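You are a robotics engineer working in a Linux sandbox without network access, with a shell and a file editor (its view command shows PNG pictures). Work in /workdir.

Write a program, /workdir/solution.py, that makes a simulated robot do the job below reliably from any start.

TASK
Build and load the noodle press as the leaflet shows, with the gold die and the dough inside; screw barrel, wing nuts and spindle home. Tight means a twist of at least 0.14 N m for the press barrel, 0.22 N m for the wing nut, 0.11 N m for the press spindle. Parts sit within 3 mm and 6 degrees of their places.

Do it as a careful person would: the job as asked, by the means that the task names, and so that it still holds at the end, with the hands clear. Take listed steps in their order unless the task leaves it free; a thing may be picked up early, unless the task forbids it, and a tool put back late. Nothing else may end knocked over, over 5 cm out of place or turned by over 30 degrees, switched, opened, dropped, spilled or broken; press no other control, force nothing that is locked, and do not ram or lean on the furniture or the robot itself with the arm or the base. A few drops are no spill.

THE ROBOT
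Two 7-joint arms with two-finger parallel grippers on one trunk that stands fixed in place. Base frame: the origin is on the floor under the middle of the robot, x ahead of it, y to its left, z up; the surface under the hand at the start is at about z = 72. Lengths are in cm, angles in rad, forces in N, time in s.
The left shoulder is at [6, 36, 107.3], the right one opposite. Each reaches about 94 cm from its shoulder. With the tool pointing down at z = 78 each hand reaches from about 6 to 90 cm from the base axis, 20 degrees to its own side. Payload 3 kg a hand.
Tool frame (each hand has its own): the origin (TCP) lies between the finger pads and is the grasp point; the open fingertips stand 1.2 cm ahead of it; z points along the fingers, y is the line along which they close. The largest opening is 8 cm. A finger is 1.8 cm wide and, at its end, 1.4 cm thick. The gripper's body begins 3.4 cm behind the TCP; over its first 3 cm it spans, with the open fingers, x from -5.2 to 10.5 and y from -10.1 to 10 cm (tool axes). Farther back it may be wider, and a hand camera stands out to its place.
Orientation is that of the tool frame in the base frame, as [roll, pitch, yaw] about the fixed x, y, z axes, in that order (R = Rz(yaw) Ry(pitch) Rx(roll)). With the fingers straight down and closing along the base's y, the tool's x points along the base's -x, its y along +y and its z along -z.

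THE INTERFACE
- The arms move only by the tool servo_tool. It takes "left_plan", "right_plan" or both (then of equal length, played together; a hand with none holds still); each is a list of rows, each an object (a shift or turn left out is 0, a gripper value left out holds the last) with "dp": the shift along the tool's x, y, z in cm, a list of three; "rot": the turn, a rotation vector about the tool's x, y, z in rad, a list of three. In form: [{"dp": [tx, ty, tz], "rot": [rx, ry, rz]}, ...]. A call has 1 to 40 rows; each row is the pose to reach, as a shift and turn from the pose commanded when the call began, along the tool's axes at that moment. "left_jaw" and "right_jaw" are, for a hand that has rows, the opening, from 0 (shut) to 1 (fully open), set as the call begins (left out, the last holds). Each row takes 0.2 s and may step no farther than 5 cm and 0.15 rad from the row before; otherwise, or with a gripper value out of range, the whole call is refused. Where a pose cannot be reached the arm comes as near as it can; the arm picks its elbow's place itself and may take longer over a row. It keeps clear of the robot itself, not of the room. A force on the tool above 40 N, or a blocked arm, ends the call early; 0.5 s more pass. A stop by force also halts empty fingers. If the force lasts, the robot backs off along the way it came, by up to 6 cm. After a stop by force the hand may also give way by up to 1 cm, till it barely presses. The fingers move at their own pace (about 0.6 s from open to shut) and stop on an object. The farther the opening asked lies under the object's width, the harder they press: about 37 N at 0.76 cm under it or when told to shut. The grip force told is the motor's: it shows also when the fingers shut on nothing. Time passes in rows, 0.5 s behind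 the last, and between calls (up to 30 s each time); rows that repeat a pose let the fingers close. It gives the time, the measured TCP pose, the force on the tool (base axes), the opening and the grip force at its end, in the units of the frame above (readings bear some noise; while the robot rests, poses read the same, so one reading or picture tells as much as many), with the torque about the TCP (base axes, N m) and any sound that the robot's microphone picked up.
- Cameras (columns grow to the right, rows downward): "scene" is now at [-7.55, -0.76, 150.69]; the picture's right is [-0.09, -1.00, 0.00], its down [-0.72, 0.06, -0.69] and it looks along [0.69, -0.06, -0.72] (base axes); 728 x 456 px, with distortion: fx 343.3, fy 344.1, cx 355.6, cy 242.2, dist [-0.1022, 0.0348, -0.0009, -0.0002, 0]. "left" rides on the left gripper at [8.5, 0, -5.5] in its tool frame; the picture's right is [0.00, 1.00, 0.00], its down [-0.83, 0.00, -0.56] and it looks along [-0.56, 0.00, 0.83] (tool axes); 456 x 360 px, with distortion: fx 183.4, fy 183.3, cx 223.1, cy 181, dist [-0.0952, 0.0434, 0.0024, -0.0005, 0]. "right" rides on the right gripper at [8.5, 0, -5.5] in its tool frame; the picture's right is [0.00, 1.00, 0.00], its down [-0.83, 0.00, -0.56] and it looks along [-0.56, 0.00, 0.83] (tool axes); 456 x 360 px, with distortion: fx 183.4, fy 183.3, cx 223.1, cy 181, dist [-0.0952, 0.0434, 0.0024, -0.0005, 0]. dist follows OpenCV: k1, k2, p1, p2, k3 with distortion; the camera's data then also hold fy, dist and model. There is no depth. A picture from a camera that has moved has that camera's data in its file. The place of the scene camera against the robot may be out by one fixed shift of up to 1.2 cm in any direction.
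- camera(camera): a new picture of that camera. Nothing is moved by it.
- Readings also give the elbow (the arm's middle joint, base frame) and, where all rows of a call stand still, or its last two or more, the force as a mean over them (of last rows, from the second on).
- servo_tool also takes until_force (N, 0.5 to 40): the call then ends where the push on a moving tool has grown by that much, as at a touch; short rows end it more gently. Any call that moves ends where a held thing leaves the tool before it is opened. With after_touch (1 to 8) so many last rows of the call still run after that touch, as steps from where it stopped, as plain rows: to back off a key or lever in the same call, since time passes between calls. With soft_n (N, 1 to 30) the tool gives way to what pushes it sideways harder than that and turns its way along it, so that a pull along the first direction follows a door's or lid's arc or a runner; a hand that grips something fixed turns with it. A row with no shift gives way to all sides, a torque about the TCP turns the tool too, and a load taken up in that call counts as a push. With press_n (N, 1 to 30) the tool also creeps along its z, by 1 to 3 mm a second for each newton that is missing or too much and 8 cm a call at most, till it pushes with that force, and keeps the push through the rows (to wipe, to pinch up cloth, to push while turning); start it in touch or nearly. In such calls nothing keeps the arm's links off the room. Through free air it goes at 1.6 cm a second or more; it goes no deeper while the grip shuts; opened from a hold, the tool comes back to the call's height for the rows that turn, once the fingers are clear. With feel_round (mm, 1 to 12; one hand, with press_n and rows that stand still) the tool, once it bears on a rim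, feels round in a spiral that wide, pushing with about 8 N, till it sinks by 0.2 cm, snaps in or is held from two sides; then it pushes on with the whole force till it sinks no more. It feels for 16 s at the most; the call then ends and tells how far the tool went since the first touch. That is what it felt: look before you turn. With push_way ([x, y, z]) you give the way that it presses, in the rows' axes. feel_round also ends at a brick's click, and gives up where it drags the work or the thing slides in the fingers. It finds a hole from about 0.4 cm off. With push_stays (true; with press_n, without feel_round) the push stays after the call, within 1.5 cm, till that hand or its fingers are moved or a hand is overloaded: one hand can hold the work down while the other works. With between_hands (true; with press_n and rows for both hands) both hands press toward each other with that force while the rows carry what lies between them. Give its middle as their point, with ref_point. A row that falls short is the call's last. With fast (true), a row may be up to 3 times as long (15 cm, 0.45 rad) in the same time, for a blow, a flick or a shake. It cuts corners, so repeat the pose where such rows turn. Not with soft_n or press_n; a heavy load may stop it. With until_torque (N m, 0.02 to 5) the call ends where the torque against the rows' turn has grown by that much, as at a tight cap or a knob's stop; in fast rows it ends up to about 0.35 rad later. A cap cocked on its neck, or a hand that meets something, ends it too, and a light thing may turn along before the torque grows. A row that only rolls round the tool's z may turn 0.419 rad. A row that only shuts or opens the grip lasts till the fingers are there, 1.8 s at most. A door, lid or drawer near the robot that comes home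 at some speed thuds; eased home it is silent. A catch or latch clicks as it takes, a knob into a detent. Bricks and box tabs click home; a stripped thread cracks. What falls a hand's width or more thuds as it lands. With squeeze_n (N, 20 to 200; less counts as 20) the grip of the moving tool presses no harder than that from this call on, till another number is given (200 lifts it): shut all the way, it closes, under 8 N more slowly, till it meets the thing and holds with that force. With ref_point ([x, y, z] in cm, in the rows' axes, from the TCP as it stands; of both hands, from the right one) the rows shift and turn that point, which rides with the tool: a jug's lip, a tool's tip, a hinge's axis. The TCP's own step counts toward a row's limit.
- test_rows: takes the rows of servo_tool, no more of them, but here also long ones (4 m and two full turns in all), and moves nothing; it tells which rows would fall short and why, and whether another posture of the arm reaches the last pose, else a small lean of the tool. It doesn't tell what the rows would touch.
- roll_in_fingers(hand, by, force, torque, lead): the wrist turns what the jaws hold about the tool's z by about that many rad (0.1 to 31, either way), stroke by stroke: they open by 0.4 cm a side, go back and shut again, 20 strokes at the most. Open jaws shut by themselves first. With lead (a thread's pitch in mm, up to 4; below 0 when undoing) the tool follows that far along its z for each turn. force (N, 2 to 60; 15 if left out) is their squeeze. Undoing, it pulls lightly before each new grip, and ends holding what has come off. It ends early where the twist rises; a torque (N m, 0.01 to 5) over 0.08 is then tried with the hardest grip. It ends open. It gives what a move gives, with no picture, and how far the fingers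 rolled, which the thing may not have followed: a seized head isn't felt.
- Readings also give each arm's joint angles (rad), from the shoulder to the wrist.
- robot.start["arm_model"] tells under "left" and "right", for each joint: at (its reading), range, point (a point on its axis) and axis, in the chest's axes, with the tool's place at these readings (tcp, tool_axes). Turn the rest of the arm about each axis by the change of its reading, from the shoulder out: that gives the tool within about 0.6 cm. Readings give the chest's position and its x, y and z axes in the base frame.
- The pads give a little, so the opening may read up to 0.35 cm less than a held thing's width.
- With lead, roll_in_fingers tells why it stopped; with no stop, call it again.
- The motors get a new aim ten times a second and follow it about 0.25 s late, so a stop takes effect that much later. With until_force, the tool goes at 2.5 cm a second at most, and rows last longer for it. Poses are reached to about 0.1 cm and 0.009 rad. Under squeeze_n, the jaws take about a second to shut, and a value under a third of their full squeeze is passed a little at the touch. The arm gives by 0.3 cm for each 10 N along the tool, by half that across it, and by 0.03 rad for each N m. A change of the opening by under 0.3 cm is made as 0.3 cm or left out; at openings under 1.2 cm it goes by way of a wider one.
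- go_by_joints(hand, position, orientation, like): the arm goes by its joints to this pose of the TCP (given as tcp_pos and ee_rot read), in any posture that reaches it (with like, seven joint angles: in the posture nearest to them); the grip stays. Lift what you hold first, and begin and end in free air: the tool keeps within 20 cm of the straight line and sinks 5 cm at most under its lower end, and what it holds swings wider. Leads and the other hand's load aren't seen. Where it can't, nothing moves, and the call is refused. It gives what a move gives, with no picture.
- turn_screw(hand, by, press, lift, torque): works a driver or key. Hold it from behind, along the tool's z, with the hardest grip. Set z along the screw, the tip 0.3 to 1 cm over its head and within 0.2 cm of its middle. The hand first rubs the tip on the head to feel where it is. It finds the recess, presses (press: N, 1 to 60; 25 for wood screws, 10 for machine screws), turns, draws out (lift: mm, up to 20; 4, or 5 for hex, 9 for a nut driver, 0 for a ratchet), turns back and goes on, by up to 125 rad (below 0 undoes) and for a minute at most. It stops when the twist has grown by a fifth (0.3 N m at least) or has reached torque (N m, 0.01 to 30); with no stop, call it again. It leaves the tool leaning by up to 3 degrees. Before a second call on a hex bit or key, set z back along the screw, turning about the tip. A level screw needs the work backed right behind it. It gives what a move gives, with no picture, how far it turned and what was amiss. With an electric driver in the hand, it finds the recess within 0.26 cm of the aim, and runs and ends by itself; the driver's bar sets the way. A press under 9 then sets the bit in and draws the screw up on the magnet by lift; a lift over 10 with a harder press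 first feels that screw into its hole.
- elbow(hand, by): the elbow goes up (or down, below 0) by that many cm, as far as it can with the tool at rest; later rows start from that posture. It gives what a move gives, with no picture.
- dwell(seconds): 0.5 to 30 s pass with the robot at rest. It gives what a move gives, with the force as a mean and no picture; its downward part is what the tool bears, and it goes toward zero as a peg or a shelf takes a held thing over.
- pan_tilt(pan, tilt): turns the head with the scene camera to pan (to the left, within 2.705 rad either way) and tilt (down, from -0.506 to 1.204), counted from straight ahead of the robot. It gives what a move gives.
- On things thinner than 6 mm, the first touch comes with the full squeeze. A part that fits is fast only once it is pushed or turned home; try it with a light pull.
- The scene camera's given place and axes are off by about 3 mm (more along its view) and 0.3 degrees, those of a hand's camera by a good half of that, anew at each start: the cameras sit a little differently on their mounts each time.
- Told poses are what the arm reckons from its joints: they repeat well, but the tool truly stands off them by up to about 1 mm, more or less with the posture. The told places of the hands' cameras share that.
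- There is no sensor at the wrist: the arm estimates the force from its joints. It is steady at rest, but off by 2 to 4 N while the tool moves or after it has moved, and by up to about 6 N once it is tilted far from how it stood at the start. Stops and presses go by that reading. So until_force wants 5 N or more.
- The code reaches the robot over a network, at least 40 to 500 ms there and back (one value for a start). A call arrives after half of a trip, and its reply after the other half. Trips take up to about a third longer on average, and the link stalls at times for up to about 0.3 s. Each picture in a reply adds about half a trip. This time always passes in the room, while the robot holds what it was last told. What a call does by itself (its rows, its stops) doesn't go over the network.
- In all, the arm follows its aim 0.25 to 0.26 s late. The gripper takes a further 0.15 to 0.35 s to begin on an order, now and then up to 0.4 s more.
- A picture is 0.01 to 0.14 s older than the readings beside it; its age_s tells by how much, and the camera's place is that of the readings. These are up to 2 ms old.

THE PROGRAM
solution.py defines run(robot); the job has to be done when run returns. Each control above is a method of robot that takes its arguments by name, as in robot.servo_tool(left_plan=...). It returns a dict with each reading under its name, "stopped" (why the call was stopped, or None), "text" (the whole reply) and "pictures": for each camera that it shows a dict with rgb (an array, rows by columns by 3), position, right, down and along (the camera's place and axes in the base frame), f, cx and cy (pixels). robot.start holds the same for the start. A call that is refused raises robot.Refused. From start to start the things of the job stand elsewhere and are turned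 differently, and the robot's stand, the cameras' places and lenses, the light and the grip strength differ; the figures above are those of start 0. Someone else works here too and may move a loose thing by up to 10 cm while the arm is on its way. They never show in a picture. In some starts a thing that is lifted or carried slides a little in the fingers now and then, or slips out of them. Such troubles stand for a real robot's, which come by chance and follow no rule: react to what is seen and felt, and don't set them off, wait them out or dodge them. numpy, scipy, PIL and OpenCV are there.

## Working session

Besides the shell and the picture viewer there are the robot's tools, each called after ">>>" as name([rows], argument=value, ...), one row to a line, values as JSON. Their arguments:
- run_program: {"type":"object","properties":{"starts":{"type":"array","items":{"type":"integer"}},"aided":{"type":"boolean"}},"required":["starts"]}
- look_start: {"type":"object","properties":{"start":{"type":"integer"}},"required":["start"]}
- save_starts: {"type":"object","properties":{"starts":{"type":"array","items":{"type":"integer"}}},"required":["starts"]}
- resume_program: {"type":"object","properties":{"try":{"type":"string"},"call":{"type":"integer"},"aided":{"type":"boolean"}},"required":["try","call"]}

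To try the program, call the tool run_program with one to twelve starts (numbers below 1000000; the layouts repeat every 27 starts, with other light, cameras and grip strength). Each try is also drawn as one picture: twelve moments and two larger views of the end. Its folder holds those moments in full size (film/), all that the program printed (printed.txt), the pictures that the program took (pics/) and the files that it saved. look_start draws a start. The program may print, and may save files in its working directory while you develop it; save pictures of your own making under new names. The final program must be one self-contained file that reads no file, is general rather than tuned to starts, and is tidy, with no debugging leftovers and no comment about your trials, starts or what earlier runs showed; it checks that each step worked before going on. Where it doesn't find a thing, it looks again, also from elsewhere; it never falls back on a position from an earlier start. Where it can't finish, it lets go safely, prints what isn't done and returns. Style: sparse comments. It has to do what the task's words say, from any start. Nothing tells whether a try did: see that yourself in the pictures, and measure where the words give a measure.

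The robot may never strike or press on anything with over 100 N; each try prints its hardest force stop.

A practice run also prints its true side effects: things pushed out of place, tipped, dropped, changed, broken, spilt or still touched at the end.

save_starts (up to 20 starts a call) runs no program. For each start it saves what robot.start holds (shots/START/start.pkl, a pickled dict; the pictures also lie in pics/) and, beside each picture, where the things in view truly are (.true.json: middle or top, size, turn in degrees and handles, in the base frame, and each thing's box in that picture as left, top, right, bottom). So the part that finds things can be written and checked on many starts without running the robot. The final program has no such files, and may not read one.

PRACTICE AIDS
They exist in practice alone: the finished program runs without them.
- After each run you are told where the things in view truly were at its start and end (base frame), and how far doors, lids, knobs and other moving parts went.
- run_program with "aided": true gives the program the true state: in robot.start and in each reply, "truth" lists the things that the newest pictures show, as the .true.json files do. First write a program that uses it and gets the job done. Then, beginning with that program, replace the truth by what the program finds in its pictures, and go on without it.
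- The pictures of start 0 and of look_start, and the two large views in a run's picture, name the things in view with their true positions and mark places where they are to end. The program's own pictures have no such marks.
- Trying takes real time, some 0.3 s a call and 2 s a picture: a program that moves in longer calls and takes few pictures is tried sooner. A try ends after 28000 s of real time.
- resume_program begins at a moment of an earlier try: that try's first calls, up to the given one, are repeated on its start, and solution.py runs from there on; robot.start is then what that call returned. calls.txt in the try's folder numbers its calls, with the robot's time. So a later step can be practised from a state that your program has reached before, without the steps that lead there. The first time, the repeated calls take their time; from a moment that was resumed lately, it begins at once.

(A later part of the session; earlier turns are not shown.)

```bash
cd /workdir; cat src/75_handling.py
```

```text
# ---------------------------------------------------------------- taking and putting down

LIGHT_GRIP, FIRM_GRIP, FULL_GRIP = 20, 28, 200
AWKWARD = 16
# Heights above the seat: where the part first meets it, under which the part counts as in, and how deep it is led.
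# feel: how wide to feel round where it catches, in mm
Descent = namedtuple('Descent', 'rim entered deepest feel')


def adapted(move, before, part):
    """The move for the part as it really lies, or None if it has to be planned again."""
    axis = 2 if part.kind in ROUND else slice(0, 3)
    choices = before @ spin(np.array([0, np.pi]))
    before = min(choices, key=lambda T: np.abs(T[:3, axis] - part.T[:3, axis]).max())
    if move.grasp.cost > 9 or np.abs(before[:3, axis] - part.T[:3, axis]).max() > 0.06 or norm(before[:3, 3] - part.p) > 0.5:
        return None
    change = rotvec(part.T @ inv(before)) * Z if part.kind not in ROUND else swing(before[:3, 2], part.T[:3, 2]) * Z
    return move._replace(grasp=move.grasp._replace(T=pose(part.p, turn(change)) @ pose(-before[:3, 3]) @ move.grasp.T))


def take(cell, part, plan, depth=0):
    """Plans a move, checks it from near by and lifts the part. Returns the move, or None if nothing was lifted."""
    move = plan(cell.obstacles(part))
    if clear_way(cell, part, plan, move, depth):
        return None
    for attempt in range(4):
        before, seen_from = part.T, move.grasp
        if not cell.inspect(part, seen_from):
            return None
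        move = adapted(move, before, part) or plan(cell.obstacles(part))
        if move is None:
            return None
        if attempt or move.grasp.hand == seen_from.hand:
            note('move', part.kind, move.cost, part, move.grasp.hand, move.grasp.hold, move.place is not None and move.place[:3, 3])
            grip(cell, part, move.grasp)
            return move


def pinch_dough(hand, standing_up):
    """Closes till the fingers just bear on the dough; an opening far under its width would dent it."""
    for attempt, width in enumerate([2.82, 2.81, 2.8, 2.78, *np.arange(2.75, 2.2, -0.06)]):
        hand.line(hand.T @ spin(0.2 * (standing_up and attempt in (1, 3))), jaw=3.5 + 0.04 * (attempt % 3), squeeze_n=LIGHT_GRIP)
        hand.set_jaw(width)
        forces = [hand.reading('grasp_force')]
        for _ in range(2):
            hand.wait()
            forces.append(hand.reading('grasp_force'))
        note('pinch', 'dough', width, None, hand.opening, *forces)
        if np.mean(forces[1:]) > 0.55 and min(forces[1:]) > 0.25 and hand.opening < 2.87:
            return
    raise Trouble('the fingers did not feel the dough')


def grip(cell, part, grasp):
    hand = cell.hands[grasp.hand]
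    part.tried_grasps.append(grasp.T)
    hand.go(shifted(grasp.T, 5 * Z), grasp.opening)
    for force in (6, 8, 10):
        touched = hand.touch_down(grasp.T, force, 0.45)
        if hand.p[2] < grasp.T[2, 3] + 0.4:
            break
    else:
        raise Trouble(f'the fingers did not get down beside the {part.kind}')
    if touched and tip_room(grasp.T, grasp.opening, grasp.hold.width, cell.obstacles()) < 0.3:
        hand.rise(0.1)
    if part.kind == 'dough':
        pinch_dough(hand, standing(part))
    else:
        hand.set_jaw(0, squeeze_n=LIGHT_GRIP if part.kind == 'cup' else FULL_GRIP)
    note('grip', part.kind, hand.opening, None, hand.reading('grasp_force'), hand.p - grasp.T[:3, 3])
    if abs(hand.opening - grasp.hold.width) > 0.6:
        hand.set_jaw(max(grasp.opening, hand.opening + 0.5))
        raise Trouble(f'the fingers did not close on the {part.kind} as planned')
    in_hand = inv(hand.T) @ grasp.T @ grasp.in_hand
    in_hand[1, 3] = grasp.in_hand[1, 3]
    if part.p[2] > 80 and 'force' in (hand.line(shifted(hand.T, 0.6 * Z), 0.15, until_force=14) or ''):
        hand.set_jaw(grasp.opening)
        raise Trouble(f'the {part.kind} does not come off')
    hand.load, hand.grasp = Thing(part.kind, in_hand), grasp
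    cell.loose.remove(part)
    hand.line(shifted(hand.T, (4.5 if part.kind == 'dough' else 3) * Z), 1.5)
    hand.check_hold()
    if part.kind == 'dough' and not still_holds(cell, hand):
        raise Trouble('the dough slipped out of the fingers')


def still_holds(cell, hand):
    return hand.feels_load() and (hand.load.kind != 'dough' or cell.follow_load(hand, hand.look()))


def release(hand, opening):
    """Lets go, withdraws upward and returns the part as it was left."""
    part = hand.held
    hand.set_jaw(opening)
    hand.load = None
    hand.rise(5)
    return part


def put_down(cell, hand, place):
    kind, resting = hand.load.kind, place @ hand.grasp.in_hand
    if kind == 'spindle' and resting[2, 2] > 0.9:
        return stand_in_block(cell, hand, resting)
    place = shifted(place, max(0, resting[2, 3] - (place @ hand.load.T)[2, 3]) * Z * (kind == 'dough'))
    hand.go(shifted(place, 2 * Z))
    for force in (5.5, 7.5):
        hand.touch_down(shifted(place, (0 if kind == 'dough' else -0.3) * Z), force, 0.3)
        if hand.p[2] < place[2, 3] + 0.3:
            break
    part = laid_flat(release(hand, hand.grasp.opening), cell.obstacles())
    part.T[2, 3] -= footing(part, cell.obstacles()) * (kind in BARS)
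    cell.loose.append(part)
    return part


def upright_at(T, p):
    return pose(p, turn(swing(T[:3, 2], Z)) @ T[:3, :3])


def stand_in_block(cell, hand, resting):
    block = cell.known('block')
    for _ in range(3):
        hand.go(shifted(upright_at(resting, block.p + 3.3 * Z) @ inv(hand.load.T), 4.6 * Z))
        view = hand.look()
        cell.follow_load(hand, view)
        result = fit(block, [view], [*cell.obstacles(block), hand.held], [0.2, 0.2, 0.06, 0, 0, 0.01])
        note('block', 'block', result.share, result.thing, result.sight)
        block.T[:2, 3] = result.thing.p[:2]
        seat = upright_at(resting, block.p + 3.3 * Z)
        if lower(hand, seat, Descent(2.6, 1.6, 0.0, 7)):
            release(hand, hand.grasp.opening)
            cell.loose.append(Thing('spindle', seat))
            return cell.loose[-1]
    raise Trouble('the spindle did not go into its block')


def lower(hand, seat, descent):
    """Lowers the held part into its seat, feeling round where it catches. True if it went in."""
    goal = seat @ inv(hand.load.T)
    hand.settle(shifted(goal, (descent.rim + 0.4) * Z))
    for attempt in range(4):
        hand.touch_down(shifted(goal, descent.deepest * Z), 6 + attempt, 0.2 if hand.p[2] - goal[2, 3] < 4 else 0.4)
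        hand.check_hold()
        note('lower', hand.load.kind, hand.p[2] - goal[2, 3], hand.held, hand.reading('contact_force'))
        if hand.p[2] - goal[2, 3] < descent.entered:
            return True
        if descent.feel:
            found = hand.feel_round(descent.feel)
            hand.check_hold()
            note('felt', hand.load.kind, hand.p[2] - goal[2, 3], hand.held, hand.p - goal[:3, 3], hand.reading('contact_force'))
            if not found and attempt:
                break
            if found and hand.p[2] - goal[2, 3] < descent.entered + 0.25:
                return True
            goal[:2, 3] = hand.p[:2] if found else goal[:2, 3]
    return False


def bring(cell, kind, stud):
    """Gets a part into a hand, held so that it can be seated."""
    part, moves = None, 0
    for _ in range(9):
        targets = seats(kind, cell.stand, stud)
        if part not in cell.loose:
            part = nearest_loose(cell, kind, targets[0, :3, 3])
        hands = seating_hands(kind, targets, cell.obstacles(part))
        move = take(cell, part, lambda world: plan_step(part, world, hands, targets, leeway=10 * moves))
        if move and move.place is None:
            return cell.hands[move.grasp.hand]
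        if move:
            part, moves = put_down(cell, cell.hands[move.grasp.hand], move.place), moves + 1
    raise Trouble(f'the {kind} could not be taken the right way')


def nearest_loose(cell, kind, point):
    if not any(t.kind == kind for t in cell.loose):
        cell.mirages = []
        cell.survey()
    if not any(t.kind == kind for t in cell.loose):
        raise Trouble(f'the {kind} was not found')
    return min((t for t in cell.loose if t.kind == kind), key=lambda t: norm(t.p - point))


def ease(part, world):
    """The cost of the best grasp there is."""
    return min([g.cost for g in any_grasps(part, world)[:1]] + [99])


def move_aside(cell, part, keep_free=(), depth=0):
    """Puts the part down where it is easy to take once the press is built."""
    future = [*finished_press(cell.stand), *keep_free]
    hands = seating_hands(part.kind, seats(part.kind, cell.stand, np.sign((inv(cell.stand.T) @ part.T)[0, 3]) * POST
                                           * (part.kind == 'nut')), cell.fixed + [cell.stand])
    for _ in range(5):
        move = take(cell, part, lambda world: plan_step(part, world, hands, None, future), depth)
        if move:
            put_down(cell, cell.hands[move.grasp.hand], move.place)
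        if move or part not in cell.loose:
            return
    raise Trouble(f'the {part.kind} could not be moved aside')


def lies_on(upper, part):
    hull = carry(part.T, part.shape.hull)
    above = np.c_[hull[hull[:, 2] > part.p[2]] + 0.7 * Z, np.zeros((hull[:, 2] > part.p[2]).sum())]
    return upper.p[2] > part.p[2] and clearance(above[None], [upper])[0] < 0


def clear_way(cell, part, plan, move, depth):
    """Moves what hinders the plan for the part: another part, or the stand while it is bare. True if it did so."""
    others = [t for t in cell.loose if t is not part and t.kind != 'ribbon die'] if depth < 2 else []
    keep_free = [Thing('elbow room', pose(part.p))]
    for other in others:
        if lies_on(other, part):
            move_aside(cell, other, keep_free, depth + 1)
            return True
    if move and move.grasp.cost < AWKWARD + 6 * (part.kind == 'nut'):
        return False
    if not cell.built and depth < 2 and ease(part, [*cell.fixed, cell.stand]) >= AWKWARD and make_room(cell, part, depth):
        return True
    near = [t for t in others if not move or norm(t.p - part.p) < t.shape.radius + part.shape.radius + 8]
    plans = [(plan(cell.obstacles(part, other)), other) for other in near]
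    freed, other = min((p for p in plans if p[0]), key=lambda p: p[0].cost + 5 * (p[1].kind in BARS), default=(None, None))
    if freed and (not move or freed.grasp.cost < move.grasp.cost - 8):
        if freed.place is not None:
            resting = freed.place @ freed.grasp.in_hand
            keep_free += [Thing(part.kind, resting), Thing('elbow room', pose(resting[:3, 3]))]
        move_aside(cell, other, keep_free, depth + 1)
        return True
    if move:
        return False
    part.confirmed = not part.confirmed
    if part.confirmed:
        cell.confirm(part)
    elif not (part.kind in BARS and drag_nearer(cell, part)):
        raise Trouble(f'there is no way to take the {part.kind}')
    return True


def drag_nearer(cell, bar):
    plan = plan_drag(bar, cell.obstacles(bar))
    if plan is None:
        return False
    hand, path = cell.hands[plan[0]], plan[1]
    hand.go(shifted(path[0], 4 * Z), 0)
    thing, score = cell.locate(bar, [hand.look()], 2.5)
    note('drag', bar.kind, score, thing)
    if score >= LEAST_SCORE[bar.kind]:
        holes = [min(carry(t.T, np.array([[-POST, 0, 0.55], [POST, 0, 0.55]])), key=lambda p: norm(p - path[0, :3, 3])) for t in (bar, thing)]
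        path = shifted(path, holes[1] - holes[0])
        hand.settle(shifted(path[0], 2 * Z), 0.1)
        hand.touch_down(shifted(path[0], -0.7 * Z), 6, 0.2)
        note('hook', bar.kind, hand.p[2] - path[0, 2, 3], None, hand.reading('contact_force'))
        for step in np.diff(path[:, :3, 3], axis=0):
            hand.line(shifted(hand.T, step), 0.5, press_n=7, push_way=list(map(float, -hand.T[2, :3])))
            note('hooked', bar.kind, hand.p[2] - path[0, 2, 3], None, hand.p, hand.reading('contact_force'))
        hand.rise(5)
    cell.loose.remove(bar)
    if not cell.search_near(bar.kind, hand.p, 15):
        cell.survey()
    return True


def make_room(cell, part=None, depth=0):
    """Slides the stand to a better place, or first moves a part that is in its way. True if it did either."""
    world = cell.obstacles()
    move = plan_shift(cell.stand, cell.home, world, part)
    beside = [t for t in cell.loose if t is not part and t.kind != 'ribbon die'
              and clearance(np.r_[t.p, t.shape.radius][None], [cell.stand]) < 3]
    for other in beside if depth < 2 and (move is None or move.cost > AWKWARD) else ():
        freed = plan_shift(cell.stand, cell.home, [t for t in world if t is not other], part)
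        if freed and freed.cost < (move.cost - 6 if move else np.inf):
            move_aside(cell, other, [Thing('stand', freed.place @ freed.grasp.in_hand)], depth + 1)
            return True
    if move:
        shift_stand(cell, move)
    return move is not None


def shift_stand(cell, move):
    hand = cell.hands[move.grasp.hand]
    hand.go(shifted(move.grasp.T, 6 * Z), move.grasp.opening)
    cell.follow_stand([hand.look()])
    start = cell.stand.T @ inv(move.grasp.in_hand)
    hand.settle(shifted(start, 5 * Z), 0.1)
    for force in (8, 10):
        hand.touch_down(start, force, 0.45)
        if hand.p[2] < start[2, 3] + 0.5:
            break
    else:
        raise Trouble('the fingers did not get down beside the post')
    hand.set_jaw(0, squeeze_n=FULL_GRIP)
    hand.line(shifted(start, 1.2 * Z), 0.4)
    hand.line(shifted(move.place, 1.2 * Z), 0.5)
    hand.line(shifted(hand.T, (start[2, 3] - hand.p[2]) * Z), 0.3)
    note('shift', 'stand', hand.opening, None, hand.reading('contact_force'), hand.p - move.place[:3, 3], move.place[:3, 3] - start[:3, 3])
    cell.stand.T = move.place @ move.grasp.in_hand
    hand.set_jaw(move.grasp.opening + 1)
    hand.rise(6)
    cell.follow_stand(cell.look_at(cell.stand.p + 6 * Z, 2, [hand.name]), slack=1.5)


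def prepare(cell):
    """Fetches the parts that the built press would shut in, and brings the stand into reach of the hands."""
    if not cell.stand:
        cell.survey()
    for _ in range(12):
        bare = [*cell.fixed, cell.stand]
        shut_in = next((t for t in cell.loose if t.kind != 'ribbon die'
                        and clearance(np.r_[t.p, t.shape.radius + 10][None], [cell.stand]) < 3
                        and ease(t, bare + finished_press(cell.stand) * (t.kind not in ('cup', 'bridge')))
                        > max(AWKWARD - 4, ease(t, cell.fixed) + 6)), None)
        if shut_in:
            move_aside(cell, shut_in)
        elif stand_strain(cell.stand) < 3 and displacement(cell.stand.T, cell.home) < 1.07 or not make_room(cell):
            return
```

```bash
cd /workdir; cat src/80_steps.py; cat tmp/dev.py; cat tmp/dl.py
```

```text
# ---------------------------------------------------------------- the steps of the leaflet

DESCENTS = {
    'cup': Descent(0.4, 0.6, -0.3, 0), 'bridge': Descent(11.7, 0.6, -0.3, 3), 'die': Descent(0.6, 0.35, 0.1, 3),
    'barrel': Descent(1.1, 0.9, 0.2, 0), 'dough': Descent(4.8, 4.2, 3.8, 0), 'piston': Descent(1.6, 0.9, 0.25, 0),
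    'yoke': Descent(2.7, 0.5, -0.3, 3), 'nut': Descent(1.5, 1.1, 0.4, 5), 'spindle': Descent(2.0, 1.4, 0.45, 4)}
# turn, travel: how far the part turns and sinks at the least; rise: the TCP above it; opening, jaw: to wind back and to drive it
Thread = namedtuple('Thread', 'tight turn travel rise opening jaw pace options')
THREADS = {
    'barrel': Thread(0.14, 18, 0.2, 2.75, 5.0, 0, 0.3, dict(squeeze_n=FIRM_GRIP, until_torque=0.55)),
    'nut': Thread(0.22, 44, 0.7, 0.42, 4.7, 1.9, 0.4, dict(squeeze_n=FIRM_GRIP, until_torque=0.8)),
    'spindle': Thread(0.11, 28, 0.6, 2.7, 5.2, 0, 0.25, dict(squeeze_n=LIGHT_GRIP, until_torque=0.5, press_n=3))}
TWIST_MARGIN = 0.25
# the half-open fingers drive a nut's wings like a fork: the wings' lag behind them as a stroke begins and ends
FORK_LAG = (0.25, 0.66)


def sweep(hand, p, opening, world):
    """The widest range of yaws in which the hand can turn about the vertical through p, from its anticlockwise end."""
    side = SIDES[hand.name]
    yaws = np.sort(np.arctan2(p[1] + 36 * side, p[0] - 6) - side * np.linspace(*ROLL_RANGE, 108))[::-1]
    cost = strain(hand.name, tool(p, yaws), opening, world)
    runs = [list(run) for free, run in itertools.groupby(range(len(yaws)), lambda i: cost[i] < cost.min() + 14) if free]
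    if not runs:
        raise Trouble('the hand cannot turn over the press')
    longest = max(runs, key=len)
    return yaws[longest[0]], yaws[longest[-1]]


def choose_seat(cell, hand, stud):
    kind = hand.load.kind
    targets = seats(kind, cell.stand, stud)
    T = targets @ inv(hand.load.T)
    cost = seat_strain(hand.name, hand.load.T, hand.grasp.hold.width, targets, cell.obstacles())
    roll = posture(hand.name, T)[1]
    if kind in ('nut', 'spindle'):
        cost += 3 * SIDES[hand.name] * roll
    else:
        cost += 0.5 * np.abs(roll - hand.roll)
    if not np.isfinite(cost.min()):
        raise Trouble(f'the {kind} cannot be brought to its place')
    return cost.argmin()


def seat(cell, hand, stud):
    """Carries the held part over its place, measures both there and lowers it. Returns the pose of the seat."""
    kind, choice = hand.load.kind, choose_seat(cell, hand, stud)
    descent = DESCENTS[kind]

    def goal():
        return seats(kind, cell.stand, stud)[choice] @ inv(hand.load.T)

    for attempt in range(4):
        expected = goal()
        hand.go(shifted(expected, (descent.rim + 2) * Z))
        view = hand.look()
        if not cell.follow_load(hand, view):
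            raise Trouble(f'the {kind} is not in the fingers as it was taken')
        if not cell.follow_stand([view], [hand.held]):
            raise Lost('the stand is not where it was')
        if (attempt or norm((goal() - expected)[:3, 3]) < 0.35) and lower(hand, goal() @ hand.load.T, descent):
            return goal() @ hand.load.T
    raise Trouble(f'the {kind} did not go into its place')


def twirl(hand, angle, pace, jaw=None, at=None, **options):
    """Turns the hand clockwise about its own axis, once the fingers have moved and it stands at the point."""
    waits = 2 * (jaw is not None or at is not None)
    angles = np.r_[np.zeros(waits), np.linspace(0, angle, int(np.ceil(abs(angle) / pace)) + 1)[1:]]
    shift = np.zeros(3) if at is None else carry(inv(hand.T), at[None])[0]
    return hand.send([shift] * len(angles), np.outer(angles, Z), jaw, **options) if len(angles) else None


def wind_back(hand, point, yaw, opening):
    twirl(hand, hand.yaw - yaw, 0.4, opening, point)
    hand.settle(tool(point, yaw), 0.13)


def resists(hand, twist):
    """Grips and turns on in small steps; true once the part stands against this twist."""
    hand.set_jaw(0)
    before = -np.inf
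    for _ in range(7):
        twirl(hand, 0.03, 0.1)
        note('more', 'screw', hand.twist, None, hand.opening, hand.reading('grasp_force'), twist)
        if hand.twist > twist or min(hand.twist, before) > twist - 0.09:
            return True
        before = hand.twist
    return False


def start_thread(cell, hand, nut):
    """Turns the nut by the tips of its wings with a light push, so that the thread takes."""
    last = sweep(hand, nut.p + 0.3 * Z, THREADS['nut'].opening, cell.obstacles(nut))[1]
    twirl(hand, max(hand.yaw - last - 0.3, 0), 0.4, press_n=4, squeeze_n=LIGHT_GRIP)
    nut.T = pose(nut.p) @ spin(hand.yaw + np.pi / 2)


def screw(cell, hand, part):
    """Turns the part stroke by stroke; true once it is tight."""
    thread, forked = THREADS[part.kind], part.kind == 'nut'
    first, last = sweep(hand, part.p + thread.rise * Z, thread.opening, cell.obstacles(part))
    note('sweep', part.kind, first, None, last)
    turned, idle = 0.0, [0.0]
    while turned < 1.7 * thread.turn:
        centre = part.p + (thread.rise + thread.travel * max(0, 1 - turned / thread.turn)) * Z
        start = first - (first - heading(part.T) + FORK_LAG[0]) % np.pi * forked
        wind_back(hand, centre, start, thread.opening)
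        tight = thread.tight + TWIST_MARGIN + np.median(idle)
        if turned > thread.turn and resists(hand, tight):
            return True
        stopped = twirl(hand, hand.yaw - last - 0.22, thread.pace, thread.jaw, **thread.options)
        note('stroke', part.kind, turned, None, hand.twist, hand.opening, hand.reading('grasp_force'), (stopped or '')[15:60], hand.p - part.p, hand.reading('contact_force'))
        turned += max(start - hand.yaw - np.ptp(FORK_LAG) * forked, 1)
        part.T = pose(part.p) @ spin(hand.yaw + FORK_LAG[1])
        if not stopped:
            idle.append(hand.twist)
        elif 'torque' in stopped and resists(hand, tight):
            return True
    return False


STEPS = [('cup', 0), ('bridge', 0), ('die', 0), ('barrel', 0), ('dough', 0), ('piston', 0), ('yoke', 0),
         ('nut', -POST), ('nut', POST), ('spindle', 0)]


def is_near(part, place, height):
    off = part.p - place
    return norm(off[:2]) < (0.2 if part.kind == 'cup' else 0.35) and abs(off[2]) < height and part.up[2] > 0.99


def sits_right(cell, part, views):
    cell.follow_stand(views)
    if part.kind == 'dough':
        return cell.dough_is_in(views)
    turns = np.outer([-0.35, 0.35], np.eye(6)[5]) * (part.kind in THREADS)
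    thing = best_fit(part, turns, views, cell.obstacles(part), [0.3, 0.3, 0.2, 0.03, 0.03, 0.2]).thing
    note('seated', part.kind, rating(thing, views, []), thing, thing.p - part.p)
    return rating(thing, views, []) > (0.68 if part.kind == 'die' else 0.35) and is_near(thing, part.p, 0.3)


def reach_for(cell, part, stud):
    """Brings a hand down around a part that is on its thread."""
    world, thread = cell.obstacles(part), THREADS[part.kind]
    hand = cell.hands[seating_hands(part.kind, seats(part.kind, cell.stand, stud), world)[0]]
    centre = part.p + (thread.rise + thread.travel) * Z
    goal = tool(centre, np.mean(sweep(hand, centre, thread.opening, world)))
    hand.go(shifted(goal, 5 * Z), thread.opening + 0.6)
    if hand.touch_down(goal, 9, 0.4):
        raise Trouble(f'the fingers did not get down beside the {part.kind}')
    return hand


def install(cell, kind, stud):
    place = seats(kind, cell.stand, stud)[0]
    part = next((t for t in cell.built + cell.loose if t.kind == kind and is_near(t, place[:3, 3], 0.55)), None)
    if part is None:
        hand = bring(cell, kind, stud)
        part, hand.load = Thing(kind, seat(cell, hand, stud)), None
        cell.built.append(part)
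        if kind == 'nut':
            start_thread(cell, hand, part)
    else:
        if part in cell.loose:
            cell.loose.remove(part)
            cell.built.append(part)
        part.T = place @ spin((heading(part.T) - heading(place)) * (kind == 'nut'))
        if kind not in THREADS:
            return
        hand = reach_for(cell, part, stud)
    tight = kind not in THREADS or screw(cell, hand, part)
    hand.set_jaw(THREADS[kind].opening if kind in THREADS else min(hand.grasp.hold.width + 1.0, hand.grasp.hold.opening))
    hand.rise(6)
    if not (sits_right(cell, part, [hand.look()]) or sits_right(cell, part, cell.look_at(part.p + Z, 2, [hand.name]))):
        cell.built.remove(part)
        cell.look_for(hand, Thing(kind, shifted(part.T, (5 if kind == 'dough' else 1.5) * Z)))
        raise Trouble(f'the {kind} is not in its place')
    if not tight:
        raise Trouble(f'the {kind} is not tight')


def set_aside(cell, hand):
    grasp = hand.grasp
    taken = Thing(hand.load.kind, grasp.T @ grasp.in_hand)
    move = plan_move(taken, cell.obstacles(), [grasp], standing(taken))
    put_down(cell, hand, move.place if move else grasp.T)


def recover(cell, thoroughly):
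    """Leaves the hands empty and in free air, and finds out where things are now."""
    for hand in cell.hands.values():
        if hand.load and still_holds(cell, hand):
            set_aside(cell, hand)
        elif hand.load:
            part, hand.load = hand.held, None
            hand.set_jaw(hand.grasp.opening)
            hand.rise(np.clip(part.p[2] + 9 - hand.p[2], 3, 9) if part.p[2] < 85 else 2)
            cell.look_for(hand, part)
        elif not hand.parked:
            if hand.reading('grasp_force') > 1:
                hand.set_jaw(hand.opening + 1)
            hand.rise(np.clip(98 - hand.p[2], 0, 5))
    if thoroughly:
        cell.survey()


def persist(cell, name, action, attempts):
    """Tries a step until it works; false if it will not."""
    lost = False
    for attempt in range(attempts):
        try:
            if attempt:
                recover(cell, lost or attempt % 4 == 3)
            action()
            return True
        except (Trouble, cell.robot.Refused) as trouble:
            print(f'{name}: {trouble}')
            lost = isinstance(trouble, Lost)
    return False


def withdraw(cell):
    for hand in cell.hands.values():
        try:
            if hand.load:
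                hand.touch_down(shifted(hand.T, (TABLE + 1.5 - hand.p[2]) * Z), 8, 0.5)
                release(hand, hand.grasp.opening)
            if not hand.parked:
                hand.park()
        except (Trouble, cell.robot.Refused) as trouble:
            print(f'the {hand.name} hand could not withdraw: {trouble}')


def run(robot):
    cell = Cell(robot)
    to_do = list(STEPS)
    if persist(cell, 'preparation', lambda: prepare(cell), 8) or cell.stand:
        while to_do and persist(cell, to_do[0][0], lambda: install(cell, *to_do[0]), 13):
            to_do.pop(0)
    withdraw(cell)
    print('Not done: ' + ', '.join(kind for kind, _ in to_do) if to_do else 'The press is built and loaded.')


# ---- development only
import pickle, time, traceback
NAMES={'press bridge':'bridge','round-hole die':'die','ribbon die':'ribbon die','noodle cup':'cup','noodle dough roll':'dough','piston':'piston','press yoke':'yoke','press barrel':'barrel','wing nut':'nut','press spindle':'spindle','press stand':'stand','noodle press kit board':'board'}
_print=print
_LOG=open('log.txt','w')
def log(*a): _print(*a,file=_LOG,flush=True)
def print(*a): log('!!',*a); _print(*a)
DEV=dict(log=[],truth=[],cell=None,calls=0)
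np.set_printoptions(precision=2,suppress=True,linewidth=200)
def tl(r):
    T=r.get('truth') or []
    return T['things'] if isinstance(T,dict) else T
class Spy:
    def __init__(s,robot): s._r=robot; s.start=robot.start; s.Refused=robot.Refused
    def __getattr__(s,n):
        f=getattr(s._r,n)
        def g(**k):
            DEV['calls']+=1
            r=f(**k)
            if n!='camera':
                hs=[h for h in SIDES if h+'_plan' in k or k.get('hand')==h]
                DEV.setdefault('readings',[]).append(dict(call=DEV['calls'],name=n,time=r['time'],stopped=r.get('stopped'),opts={a:(len(b) if a.endswith('_plan') else b) for a,b in k.items()},hand=hs[0] if hs else None,
                    **({a:r[hs[0]+'_'+a] for a in ('tcp_pos','ee_rot','joint angles','elbow','contact_force','ft_torque','opening','grasp_force')} if hs else {})))
            if n=='camera': DEV['last']=r
            elif r.get('stopped') and 'as much as was asked' not in r['stopped']: log('   > stop:',r['stopped'][:200])
            elif 'out of reach' in r.get('text',''): log('   >',[x[:200] for x in r['text'].split('\n') if 'out of reach' in x])
            if 'heard' in r.get('text',''): log('   >',[x[:100] for x in r['text'].split('\n') if 'heard' in x])
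            return r
        return g
_look=Hand.look
def look(s):
    v=_look(s); L=tl(DEV['last']); p=dict(v.picture); p['png']=cv2.imencode('.png',p.pop('rgb'))[1]
    for t in L:
        DEV['truth']=[o for o in DEV['truth'] if o['name']!=t['name'] or (t['name']=='wing nut' and any(o is q for q in L))]+[t]
    DEV['log'].append(dict(hand=s.name,pic=p,truth=L,T=s.T,opening=s.opening,call=DEV['calls'],notes=[],lens=s.lens.__dict__,
        world=[(t.kind,t.T.copy()) for t in s.cell.obstacles()],load=s.load and (s.load.kind,s.load.T.copy())))
    return v
Hand.look=look
def note(tag,kind,value,thing=None,*more):
    out='%4d #%d v%d %s %s %.2f'%(DEV['cell'].reply['time'],DEV['calls'],len(DEV['log'])-1,tag,kind,value)
    if thing is not None:
        out+=' %s t%.0f'%(thing.p,np.degrees(np.arccos(np.clip(thing.T[2,2],-1,1))))
        if kind in BARS+('stand',): out+=' y%.1f'%np.degrees(heading(thing.T))
        T=[t for t in DEV['truth'] if NAMES.get(t['name'])==kind]
        if T and tag not in('lower','felt','move'):
            t=min(T,key=lambda t:norm(thing.p-t['centre'])); e=thing.p-t['centre']
            out+=' ERR %s t%d'%(e[:2] if kind=='stand' else e,t.get('tilt',-1))+(' y%d'%t.get('yaw',0) if kind in BARS+('stand','nut','spindle') else '')
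        if DEV['log']: DEV['log'][-1]['notes'].append((tag,kind,thing.T.copy()))
    log(out,*[('%.2f'%m if isinstance(m,float) else 'hold%s'%((m.anchor,m.width,m.use),) if isinstance(m,Hold) else m) for m in more])
_init=Cell.__init__
def init(s,robot): _init(s,robot); DEV['cell']=s
Cell.__init__=init
_run=run
def run(robot):
    try: _run(Spy(robot))
    except Exception: print(traceback.format_exc()[-1500:])
    pickle.dump(DEV['log'],open('log.pkl','wb')); pickle.dump(DEV.get('readings'),open('readings.pkl','wb'))
    _print('end at %d s'%DEV['cell'].reply['time'])
_install=install
def install(cell,kind,stud):
    pack=lambda L:[(t.kind,t.T.copy()) for t in L]
    DEV.setdefault('states',{})[DEV['calls']]=dict(step=(kind,stud),fixed=pack(cell.fixed),built=pack(cell.built),loose=pack(cell.loose),stand=cell.stand.T.copy(),home=cell.home,
        hands={n:(h.parked,dict(h.lens.__dict__)) for n,h in cell.hands.items()})
    pickle.dump(DEV['states'],open('states.pkl','wb'))
    log('== %s at call %d'%(kind,DEV['calls']))
    return _install(cell,kind,stud)
exec(open('/workdir/tmp/data.py').read())
np.set_printoptions(precision=2,suppress=True,linewidth=200)
def dload(d):
    L=pickle.load(open(f'/workdir/runs/{d}/log.pkl','rb')); V=[]
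    for e in L:
        e['pic']['rgb']=cv2.imdecode(e['pic']['png'],1); lens=Lens(); lens.__dict__.update(e['lens'])
        V.append(View(e['pic'],e['T'],e['opening'],lens)); e['W']=[Thing(*t) for t in e['world']]
    return L,V
def show(d,idx,cols=3,scale=1.0):
    L,V=dload(d); sheet([cv2.resize(V[i].picture['rgb'][::-1,::-1],None,fx=scale,fy=scale,interpolation=cv2.INTER_CUBIC) for i in idx],cols)
```

```bash
cd /workdir; cat tmp/data.py; cat tmp/droptest.py; for s in 26 25; do echo "=== $s"; grep -v "stroke\|more screw\|survey\|again\|out of reach\|elbow" runs/040_start$s/log.txt | cut -c1-190 | tail -n 60; done
```

```text
exec(open('/workdir/tmp/lib.py').read())
def load(start,run='032'):
    L=pickle.load(open(f'/workdir/runs/{run}_start{start}/log.pkl','rb'))
    for e in L: e['pic']['rgb']=cv2.imdecode(e['pic']['png'],1)
    return L
def all_truth(L):
    seen=[]
    for e in L:
        for t in e['truth']:
            if (t['name'] in NAMES or 'leaflet' in t['name']) and not any(o['name']==t['name'] and (t['name']!='wing nut' or np.allclose(o['centre'],t['centre'],atol=1)) for o in seen): seen.append(t)
    return seen
def sheet(ims,cols,path='/workdir/tmp/v.png'):
    h=max(i.shape[0] for i in ims); w=max(i.shape[1] for i in ims)
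    rows=-(-len(ims)//cols); S=np.zeros((rows*h,cols*w,3),np.uint8)
    for k,i in enumerate(ims): S[k//cols*h:k//cols*h+i.shape[0],k%cols*w:k%cols*w+i.shape[1]]=i
    cv2.imwrite(path,S[...,::-1])

def views_of(L):
    lens={h:Lens() for h in SIDES}
    V=[View(e['pic'],e['T'],e['opening'],lens[e['hand']]) for e in L]
    for h in SIDES: calibrate([v for v in V[:8] if v.lens is lens[h]])
    return V,lens
def crop(v,things,centre=None,half=None,size=300,draw=True,col=(255,0,255),world=None):
    t=things[0]
    c=v.project((t.p if centre is None else centre)[None])[0]
    if half is None: half=np.abs(v.project(carry(t.T,t.shape.corners))-c).max()*1.25+3
    k=size/2/half
    M=np.array([[-k,0,size/2+k*c[0]],[0,-k,size/2+k*c[1]]])
    im=cv2.warpAffine(v.picture['rgb'],M,(size,size),flags=cv2.INTER_CUBIC)
    if draw:
      for t in things:
        i=v.outline(t); P=carry(t.T,t.shape.points[i])
        if world is not None: P=P[v.sees(P,[w for w in world if w is not t]+v.fingers)]
        uv=v.project(P)@M[:,:2].T+M[:,2]
        for q in uv: cv2.circle(im,(int(q[0]*16),int(q[1]*16)),14,col,-1,cv2.LINE_AA,4)
    return im
import sys,time
sys.argv,ARGS=sys.argv[:1],sys.argv[1:]
__name__='x'
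exec(open('/workdir/tmp/dry.py').read())
W0=layout(6)
def state(kind,stud):
    fixed=[t for t in W0 if t.kind in FIXED[:4]]; stand=Thing('stand',[t for t in W0 if t.kind=='stand'][0].T.copy())
    i=STEPS.index((kind,stud))
    if i>3: stand.T=stand.T@spin(-0.1)
    built=[Thing(k,seats(k,stand,s)[0]) for k,s in STEPS[:i]]
    return fixed,stand,built
def drops(kind,stud,n,rests=None):
    rng=np.random.default_rng(1); fixed,stand,built=state(kind,stud); world=fixed+[stand]+built
    while n:
        up,h,_=(rests or RESTS[kind])[rng.integers(len(rests or RESTS[kind]))]
        xy=stand.p[:2]+rng.uniform([-11,-16],[14,16])
        T=spin(rng.uniform(0,6.3))@pose(R=turn(swing(unit(np.array(up,float)),Z))); T[:3,3]=[*xy,floor_height(np.r_[xy,0][None],world)[0]+h]
        t=Thing(kind,T); pts=carry(T,t.shape.points)
        if clearance(np.c_[pts,np.zeros(len(pts))][None],[w for w in world])[0]<-0.12: continue
        n-=1; yield t,world,stand
for kind,stud in [s for s in STEPS if s[0] in ARGS and s[1]<=0]:
    out=[];t0=time.time()
    for t,world,stand in drops(kind,stud,40):
        targets=seats(kind,stand,stud); hands=seating_hands(kind,targets,world)
        m=plan_step(t,world,hands,targets)
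        d=t.p-stand.p
        out.append((m.cost if m else -1,'(%.0f,%.0f)t%.0f'%(d[0],d[1],np.degrees(np.arccos(t.up[2])))))
    _print(kind,'%.0fs'%(time.time()-t0),'none:',len([1 for c,s in out if c<0]),sorted(s for c,s in out if c<0),'hard:',['%s:%.0f'%(s,c) for c,s in out if c>40],flush=True)
=== 26
 574 #294 v57 move nut 25.21 [63.33 -3.7  73.42] t90 left hold((0, 0, 0.75), 3.7, 'tip up') [63.88 -3.49 74.75]
 582 #297 v57 grip nut 3.63 21.40 [-0.02 -0.02 -0.01]
   > stop: stopped in row 10 (left hand): the held thing left the tool; the commanded pose is now the measured one
!! nut: the nut slipped in the fingers
 588 #302 v58 lost nut 0.81 [63.48 -1.6  73.3 ] t123 ERR [ 0.08 -0.1   0.  ] t123 y-171 [np.float64(0.8051674189620903)]
== nut at call 302
 588 #302 v58 both nut 0.00
 609 #306 v60 doubt nut 0.75 [63.43 -1.56 73.3 ] t123 ERR [ 0.03 -0.06  0.  ] t123 y-171
!! nut: there is no way to take the nut
== nut at call 307
 628 #307 v60 both nut 0.00
 652 #311 v62 doubt nut 0.69 [63.41 -1.55 73.3 ] t123 ERR [ 0.01 -0.05  0.  ] t123 y-171
!! nut: there is no way to take the nut
 691 #329 v70 board board 0.96 [72.97 -8.04 72.6 ] t0 ERR [-0.03 -0.04 -1.1 ] t0
 691 #329 v70 stand stand 0.59 [ 77.4  -10.88  72.71] t0 y-85.4 ERR [0.   0.02] t0 y-85 1078.63
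== nut at call 329
 691 #329 v70 both nut 0.00
 725 #333 v72 doubt nut 0.76 [63.43 -1.56 73.3 ] t123 ERR [ 0.03 -0.06  0.  ] t123 y-171
!! nut: there is no way to take the nut
== nut at call 334
 749 #334 v72 both nut 0.00
 778 #338 v74 doubt nut 0.76 [63.43 -1.56 73.3 ] t123 ERR [ 0.03 -0.06  0.  ] t123 y-171
!! nut: there is no way to take the nut
== nut at call 339
 803 #339 v74 both nut 0.00
 827 #343 v76 doubt nut 0.77 [63.45 -1.55 73.3 ] t123 ERR [ 0.05 -0.05  0.  ] t123 y-171
!! nut: there is no way to take the nut
== nut at call 344
 850 #344 v76 both nut 0.00
 876 #348 v78 doubt nut 0.77 [63.45 -1.56 73.3 ] t123 ERR [ 0.05 -0.06  0.  ] t123 y-171
!! nut: there is no way to take the nut
 920 #367 v86 board board 0.96 [72.97 -8.05 72.6 ] t0 ERR [-0.03 -0.05 -1.1 ] t0
 920 #367 v86 stand stand 0.59 [ 77.41 -10.89  72.72] t0 y-85.4 ERR [0.01 0.01] t0 y-85 1067.87
== nut at call 367
 920 #367 v86 both nut 0.00
 953 #371 v88 doubt nut 0.79 [63.47 -1.55 73.3 ] t123 ERR [ 0.07 -0.05  0.  ] t123 y-171
!! nut: there is no way to take the nut
== nut at call 372
 979 #372 v88 both nut 0.00
1000 #376 v90 doubt nut 0.77 [63.46 -1.53 73.3 ] t123 ERR [ 0.06 -0.03  0.  ] t123 y-171
!! nut: there is no way to take the nut
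== nut at call 377
1016 #377 v90 both nut 0.00
1035 #381 v92 doubt nut 0.77 [63.47 -1.54 73.3 ] t123 ERR [ 0.07 -0.04  0.  ] t123 y-171
!! nut: there is no way to take the nut
== nut at call 382
1059 #382 v92 both nut 0.00
1079 #386 v94 doubt nut 0.77 [63.46 -1.54 73.3 ] t123 ERR [ 0.06 -0.04  0.  ] t123 y-171
!! nut: there is no way to take the nut
1119 #404 v102 board board 0.95 [72.97 -8.04 72.6 ] t0 ERR [-0.03 -0.04 -1.1 ] t0
1119 #404 v102 stand stand 0.60 [ 77.4  -10.89  72.72] t0 y-85.4 ERR [0.   0.01] t0 y-85 1074.56
== nut at call 404
1119 #404 v102 both nut 0.00
1153 #408 v104 doubt nut 0.79 [63.42 -1.56 73.3 ] t123 ERR [ 0.02 -0.06  0.  ] t123 y-171
!! nut: there is no way to take the nut
== nut at call 409
1167 #409 v104 both nut 0.00
1189 #413 v106 doubt nut 0.77 [63.42 -1.57 73.3 ] t123 ERR [ 0.02 -0.07  0.  ] t123 y-171
!! nut: there is no way to take the nut
!! Not done: nut, nut, spindle
=== 25
 681 #345 v56 move nut 26.00 [ 67.73 -14.72  73.42] t90 right hold((0, 0, 0.75), 3.7, 'tip up') [ 62.76 -15.13  74.76]
 689 #348 v56 grip nut 3.60 41.20 [0.   0.07 0.06]
   > stop: stopped in row 2 (right hand): the held thing left the tool; the commanded pose is now the measured one
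!! nut: the nut slipped in the fingers
 694 #352 v57 lost nut 0.48 [ 67.85 -16.04  73.3 ] t123 ERR [-0.05 -0.04  0.  ] t123 y-17 [np.float64(0.483754527853105)]
== nut at call 352
 694 #352 v57 both nut 0.00
 709 #356 v59 doubt nut 0.55 [ 67.89 -16.09  73.3 ] t123 ERR [-0.01 -0.09  0.  ] t123 y-17
!! nut: there is no way to take the nut
== nut at call 357
 722 #357 v59 both nut 0.00
 737 #361 v61 doubt nut 0.56 [ 67.9  -16.09  73.3 ] t123 ERR [-0.   -0.09  0.  ] t123 y-17
!! nut: there is no way to take the nut
 773 #382 v69 board board 0.97 [73.01 -3.08 72.6 ] t0 ERR [ 0.01 -0.08 -1.1 ] t0
 773 #382 v69 stand stand 0.54 [77.47 -3.   72.57] t0 y-97.0 ERR [ 0.07 -0.1 ] t0 y83 976.50
== nut at call 382
 773 #382 v69 both nut 0.00
 807 #387 v71 doubt nut 0.57 [ 67.8  -15.96  73.3 ] t123 ERR [-0.1   0.04  0.  ] t123 y-17
!! nut: there is no way to take the nut
== nut at call 388
 823 #388 v71 both nut 0.00
 845 #393 v73 doubt nut 0.60 [ 67.81 -15.95  73.3 ] t123 ERR [-0.09  0.05  0.  ] t123 y-17
!! nut: there is no way to take the nut
== nut at call 394
 863 #394 v73 both nut 0.00
 883 #399 v75 doubt nut 0.73 [ 67.81 -15.91  73.3 ] t123 ERR [-0.09  0.09  0.  ] t123 y-17
!! nut: there is no way to take the nut
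== nut at call 400
 899 #400 v75 both nut 0.00
 919 #405 v77 doubt nut 0.71 [ 67.8  -15.88  73.3 ] t123 ERR [-0.1   0.12  0.  ] t123 y-17
!! nut: there is no way to take the nut
 954 #423 v85 board board 0.97 [73.02 -3.08 72.6 ] t0 ERR [ 0.02 -0.08 -1.1 ] t0
 954 #423 v85 stand stand 0.54 [77.47 -3.01 72.58] t0 y-97.0 ERR [ 0.07 -0.11] t0 y83 982.13
== nut at call 423
 954 #423 v85 both nut 0.00
 979 #427 v87 doubt nut 0.81 [ 67.97 -16.04  73.3 ] t123 ERR [ 0.07 -0.04  0.  ] t123 y-17
!! nut: there is no way to take the nut
== nut at call 428
 996 #428 v87 both nut 0.00
1014 #432 v89 doubt nut 0.72 [ 68.   -16.07  73.3 ] t123 ERR [ 0.1  -0.07  0.  ] t123 y-17
!! nut: there is no way to take the nut
== nut at call 433
1026 #433 v89 both nut 0.00
1039 #437 v91 doubt nut 0.72 [ 67.99 -16.04  73.3 ] t123 ERR [ 0.09 -0.04  0.  ] t123 y-17
!! nut: there is no way to take the nut
== nut at call 438
1051 #438 v91 both nut 0.00
1067 #442 v93 doubt nut 0.73 [ 67.99 -16.07  73.3 ] t123 ERR [ 0.09 -0.07  0.  ] t123 y-17
!! nut: there is no way to take the nut
1100 #460 v101 board board 0.97 [73.01 -3.09 72.6 ] t0 ERR [ 0.01 -0.09 -1.1 ] t0
1100 #460 v101 stand stand 0.55 [77.47 -3.   72.56] t0 y-97.1 ERR [ 0.07 -0.1 ] t0 y83 979.26
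== nut at call 460
1100 #460 v101 both nut 0.00
1123 #464 v103 doubt nut 0.57 [ 67.81 -15.96  73.3 ] t123 ERR [-0.09  0.04  0.  ] t123 y-17
!! nut: there is no way to take the nut
== nut at call 465
1136 #465 v103 both nut 0.00
1151 #469 v105 doubt nut 0.58 [ 67.82 -15.96  73.3 ] t123 ERR [-0.08  0.04  0.  ] t123 y-17
!! nut: there is no way to take the nut
!! Not done: nut, spindle
```

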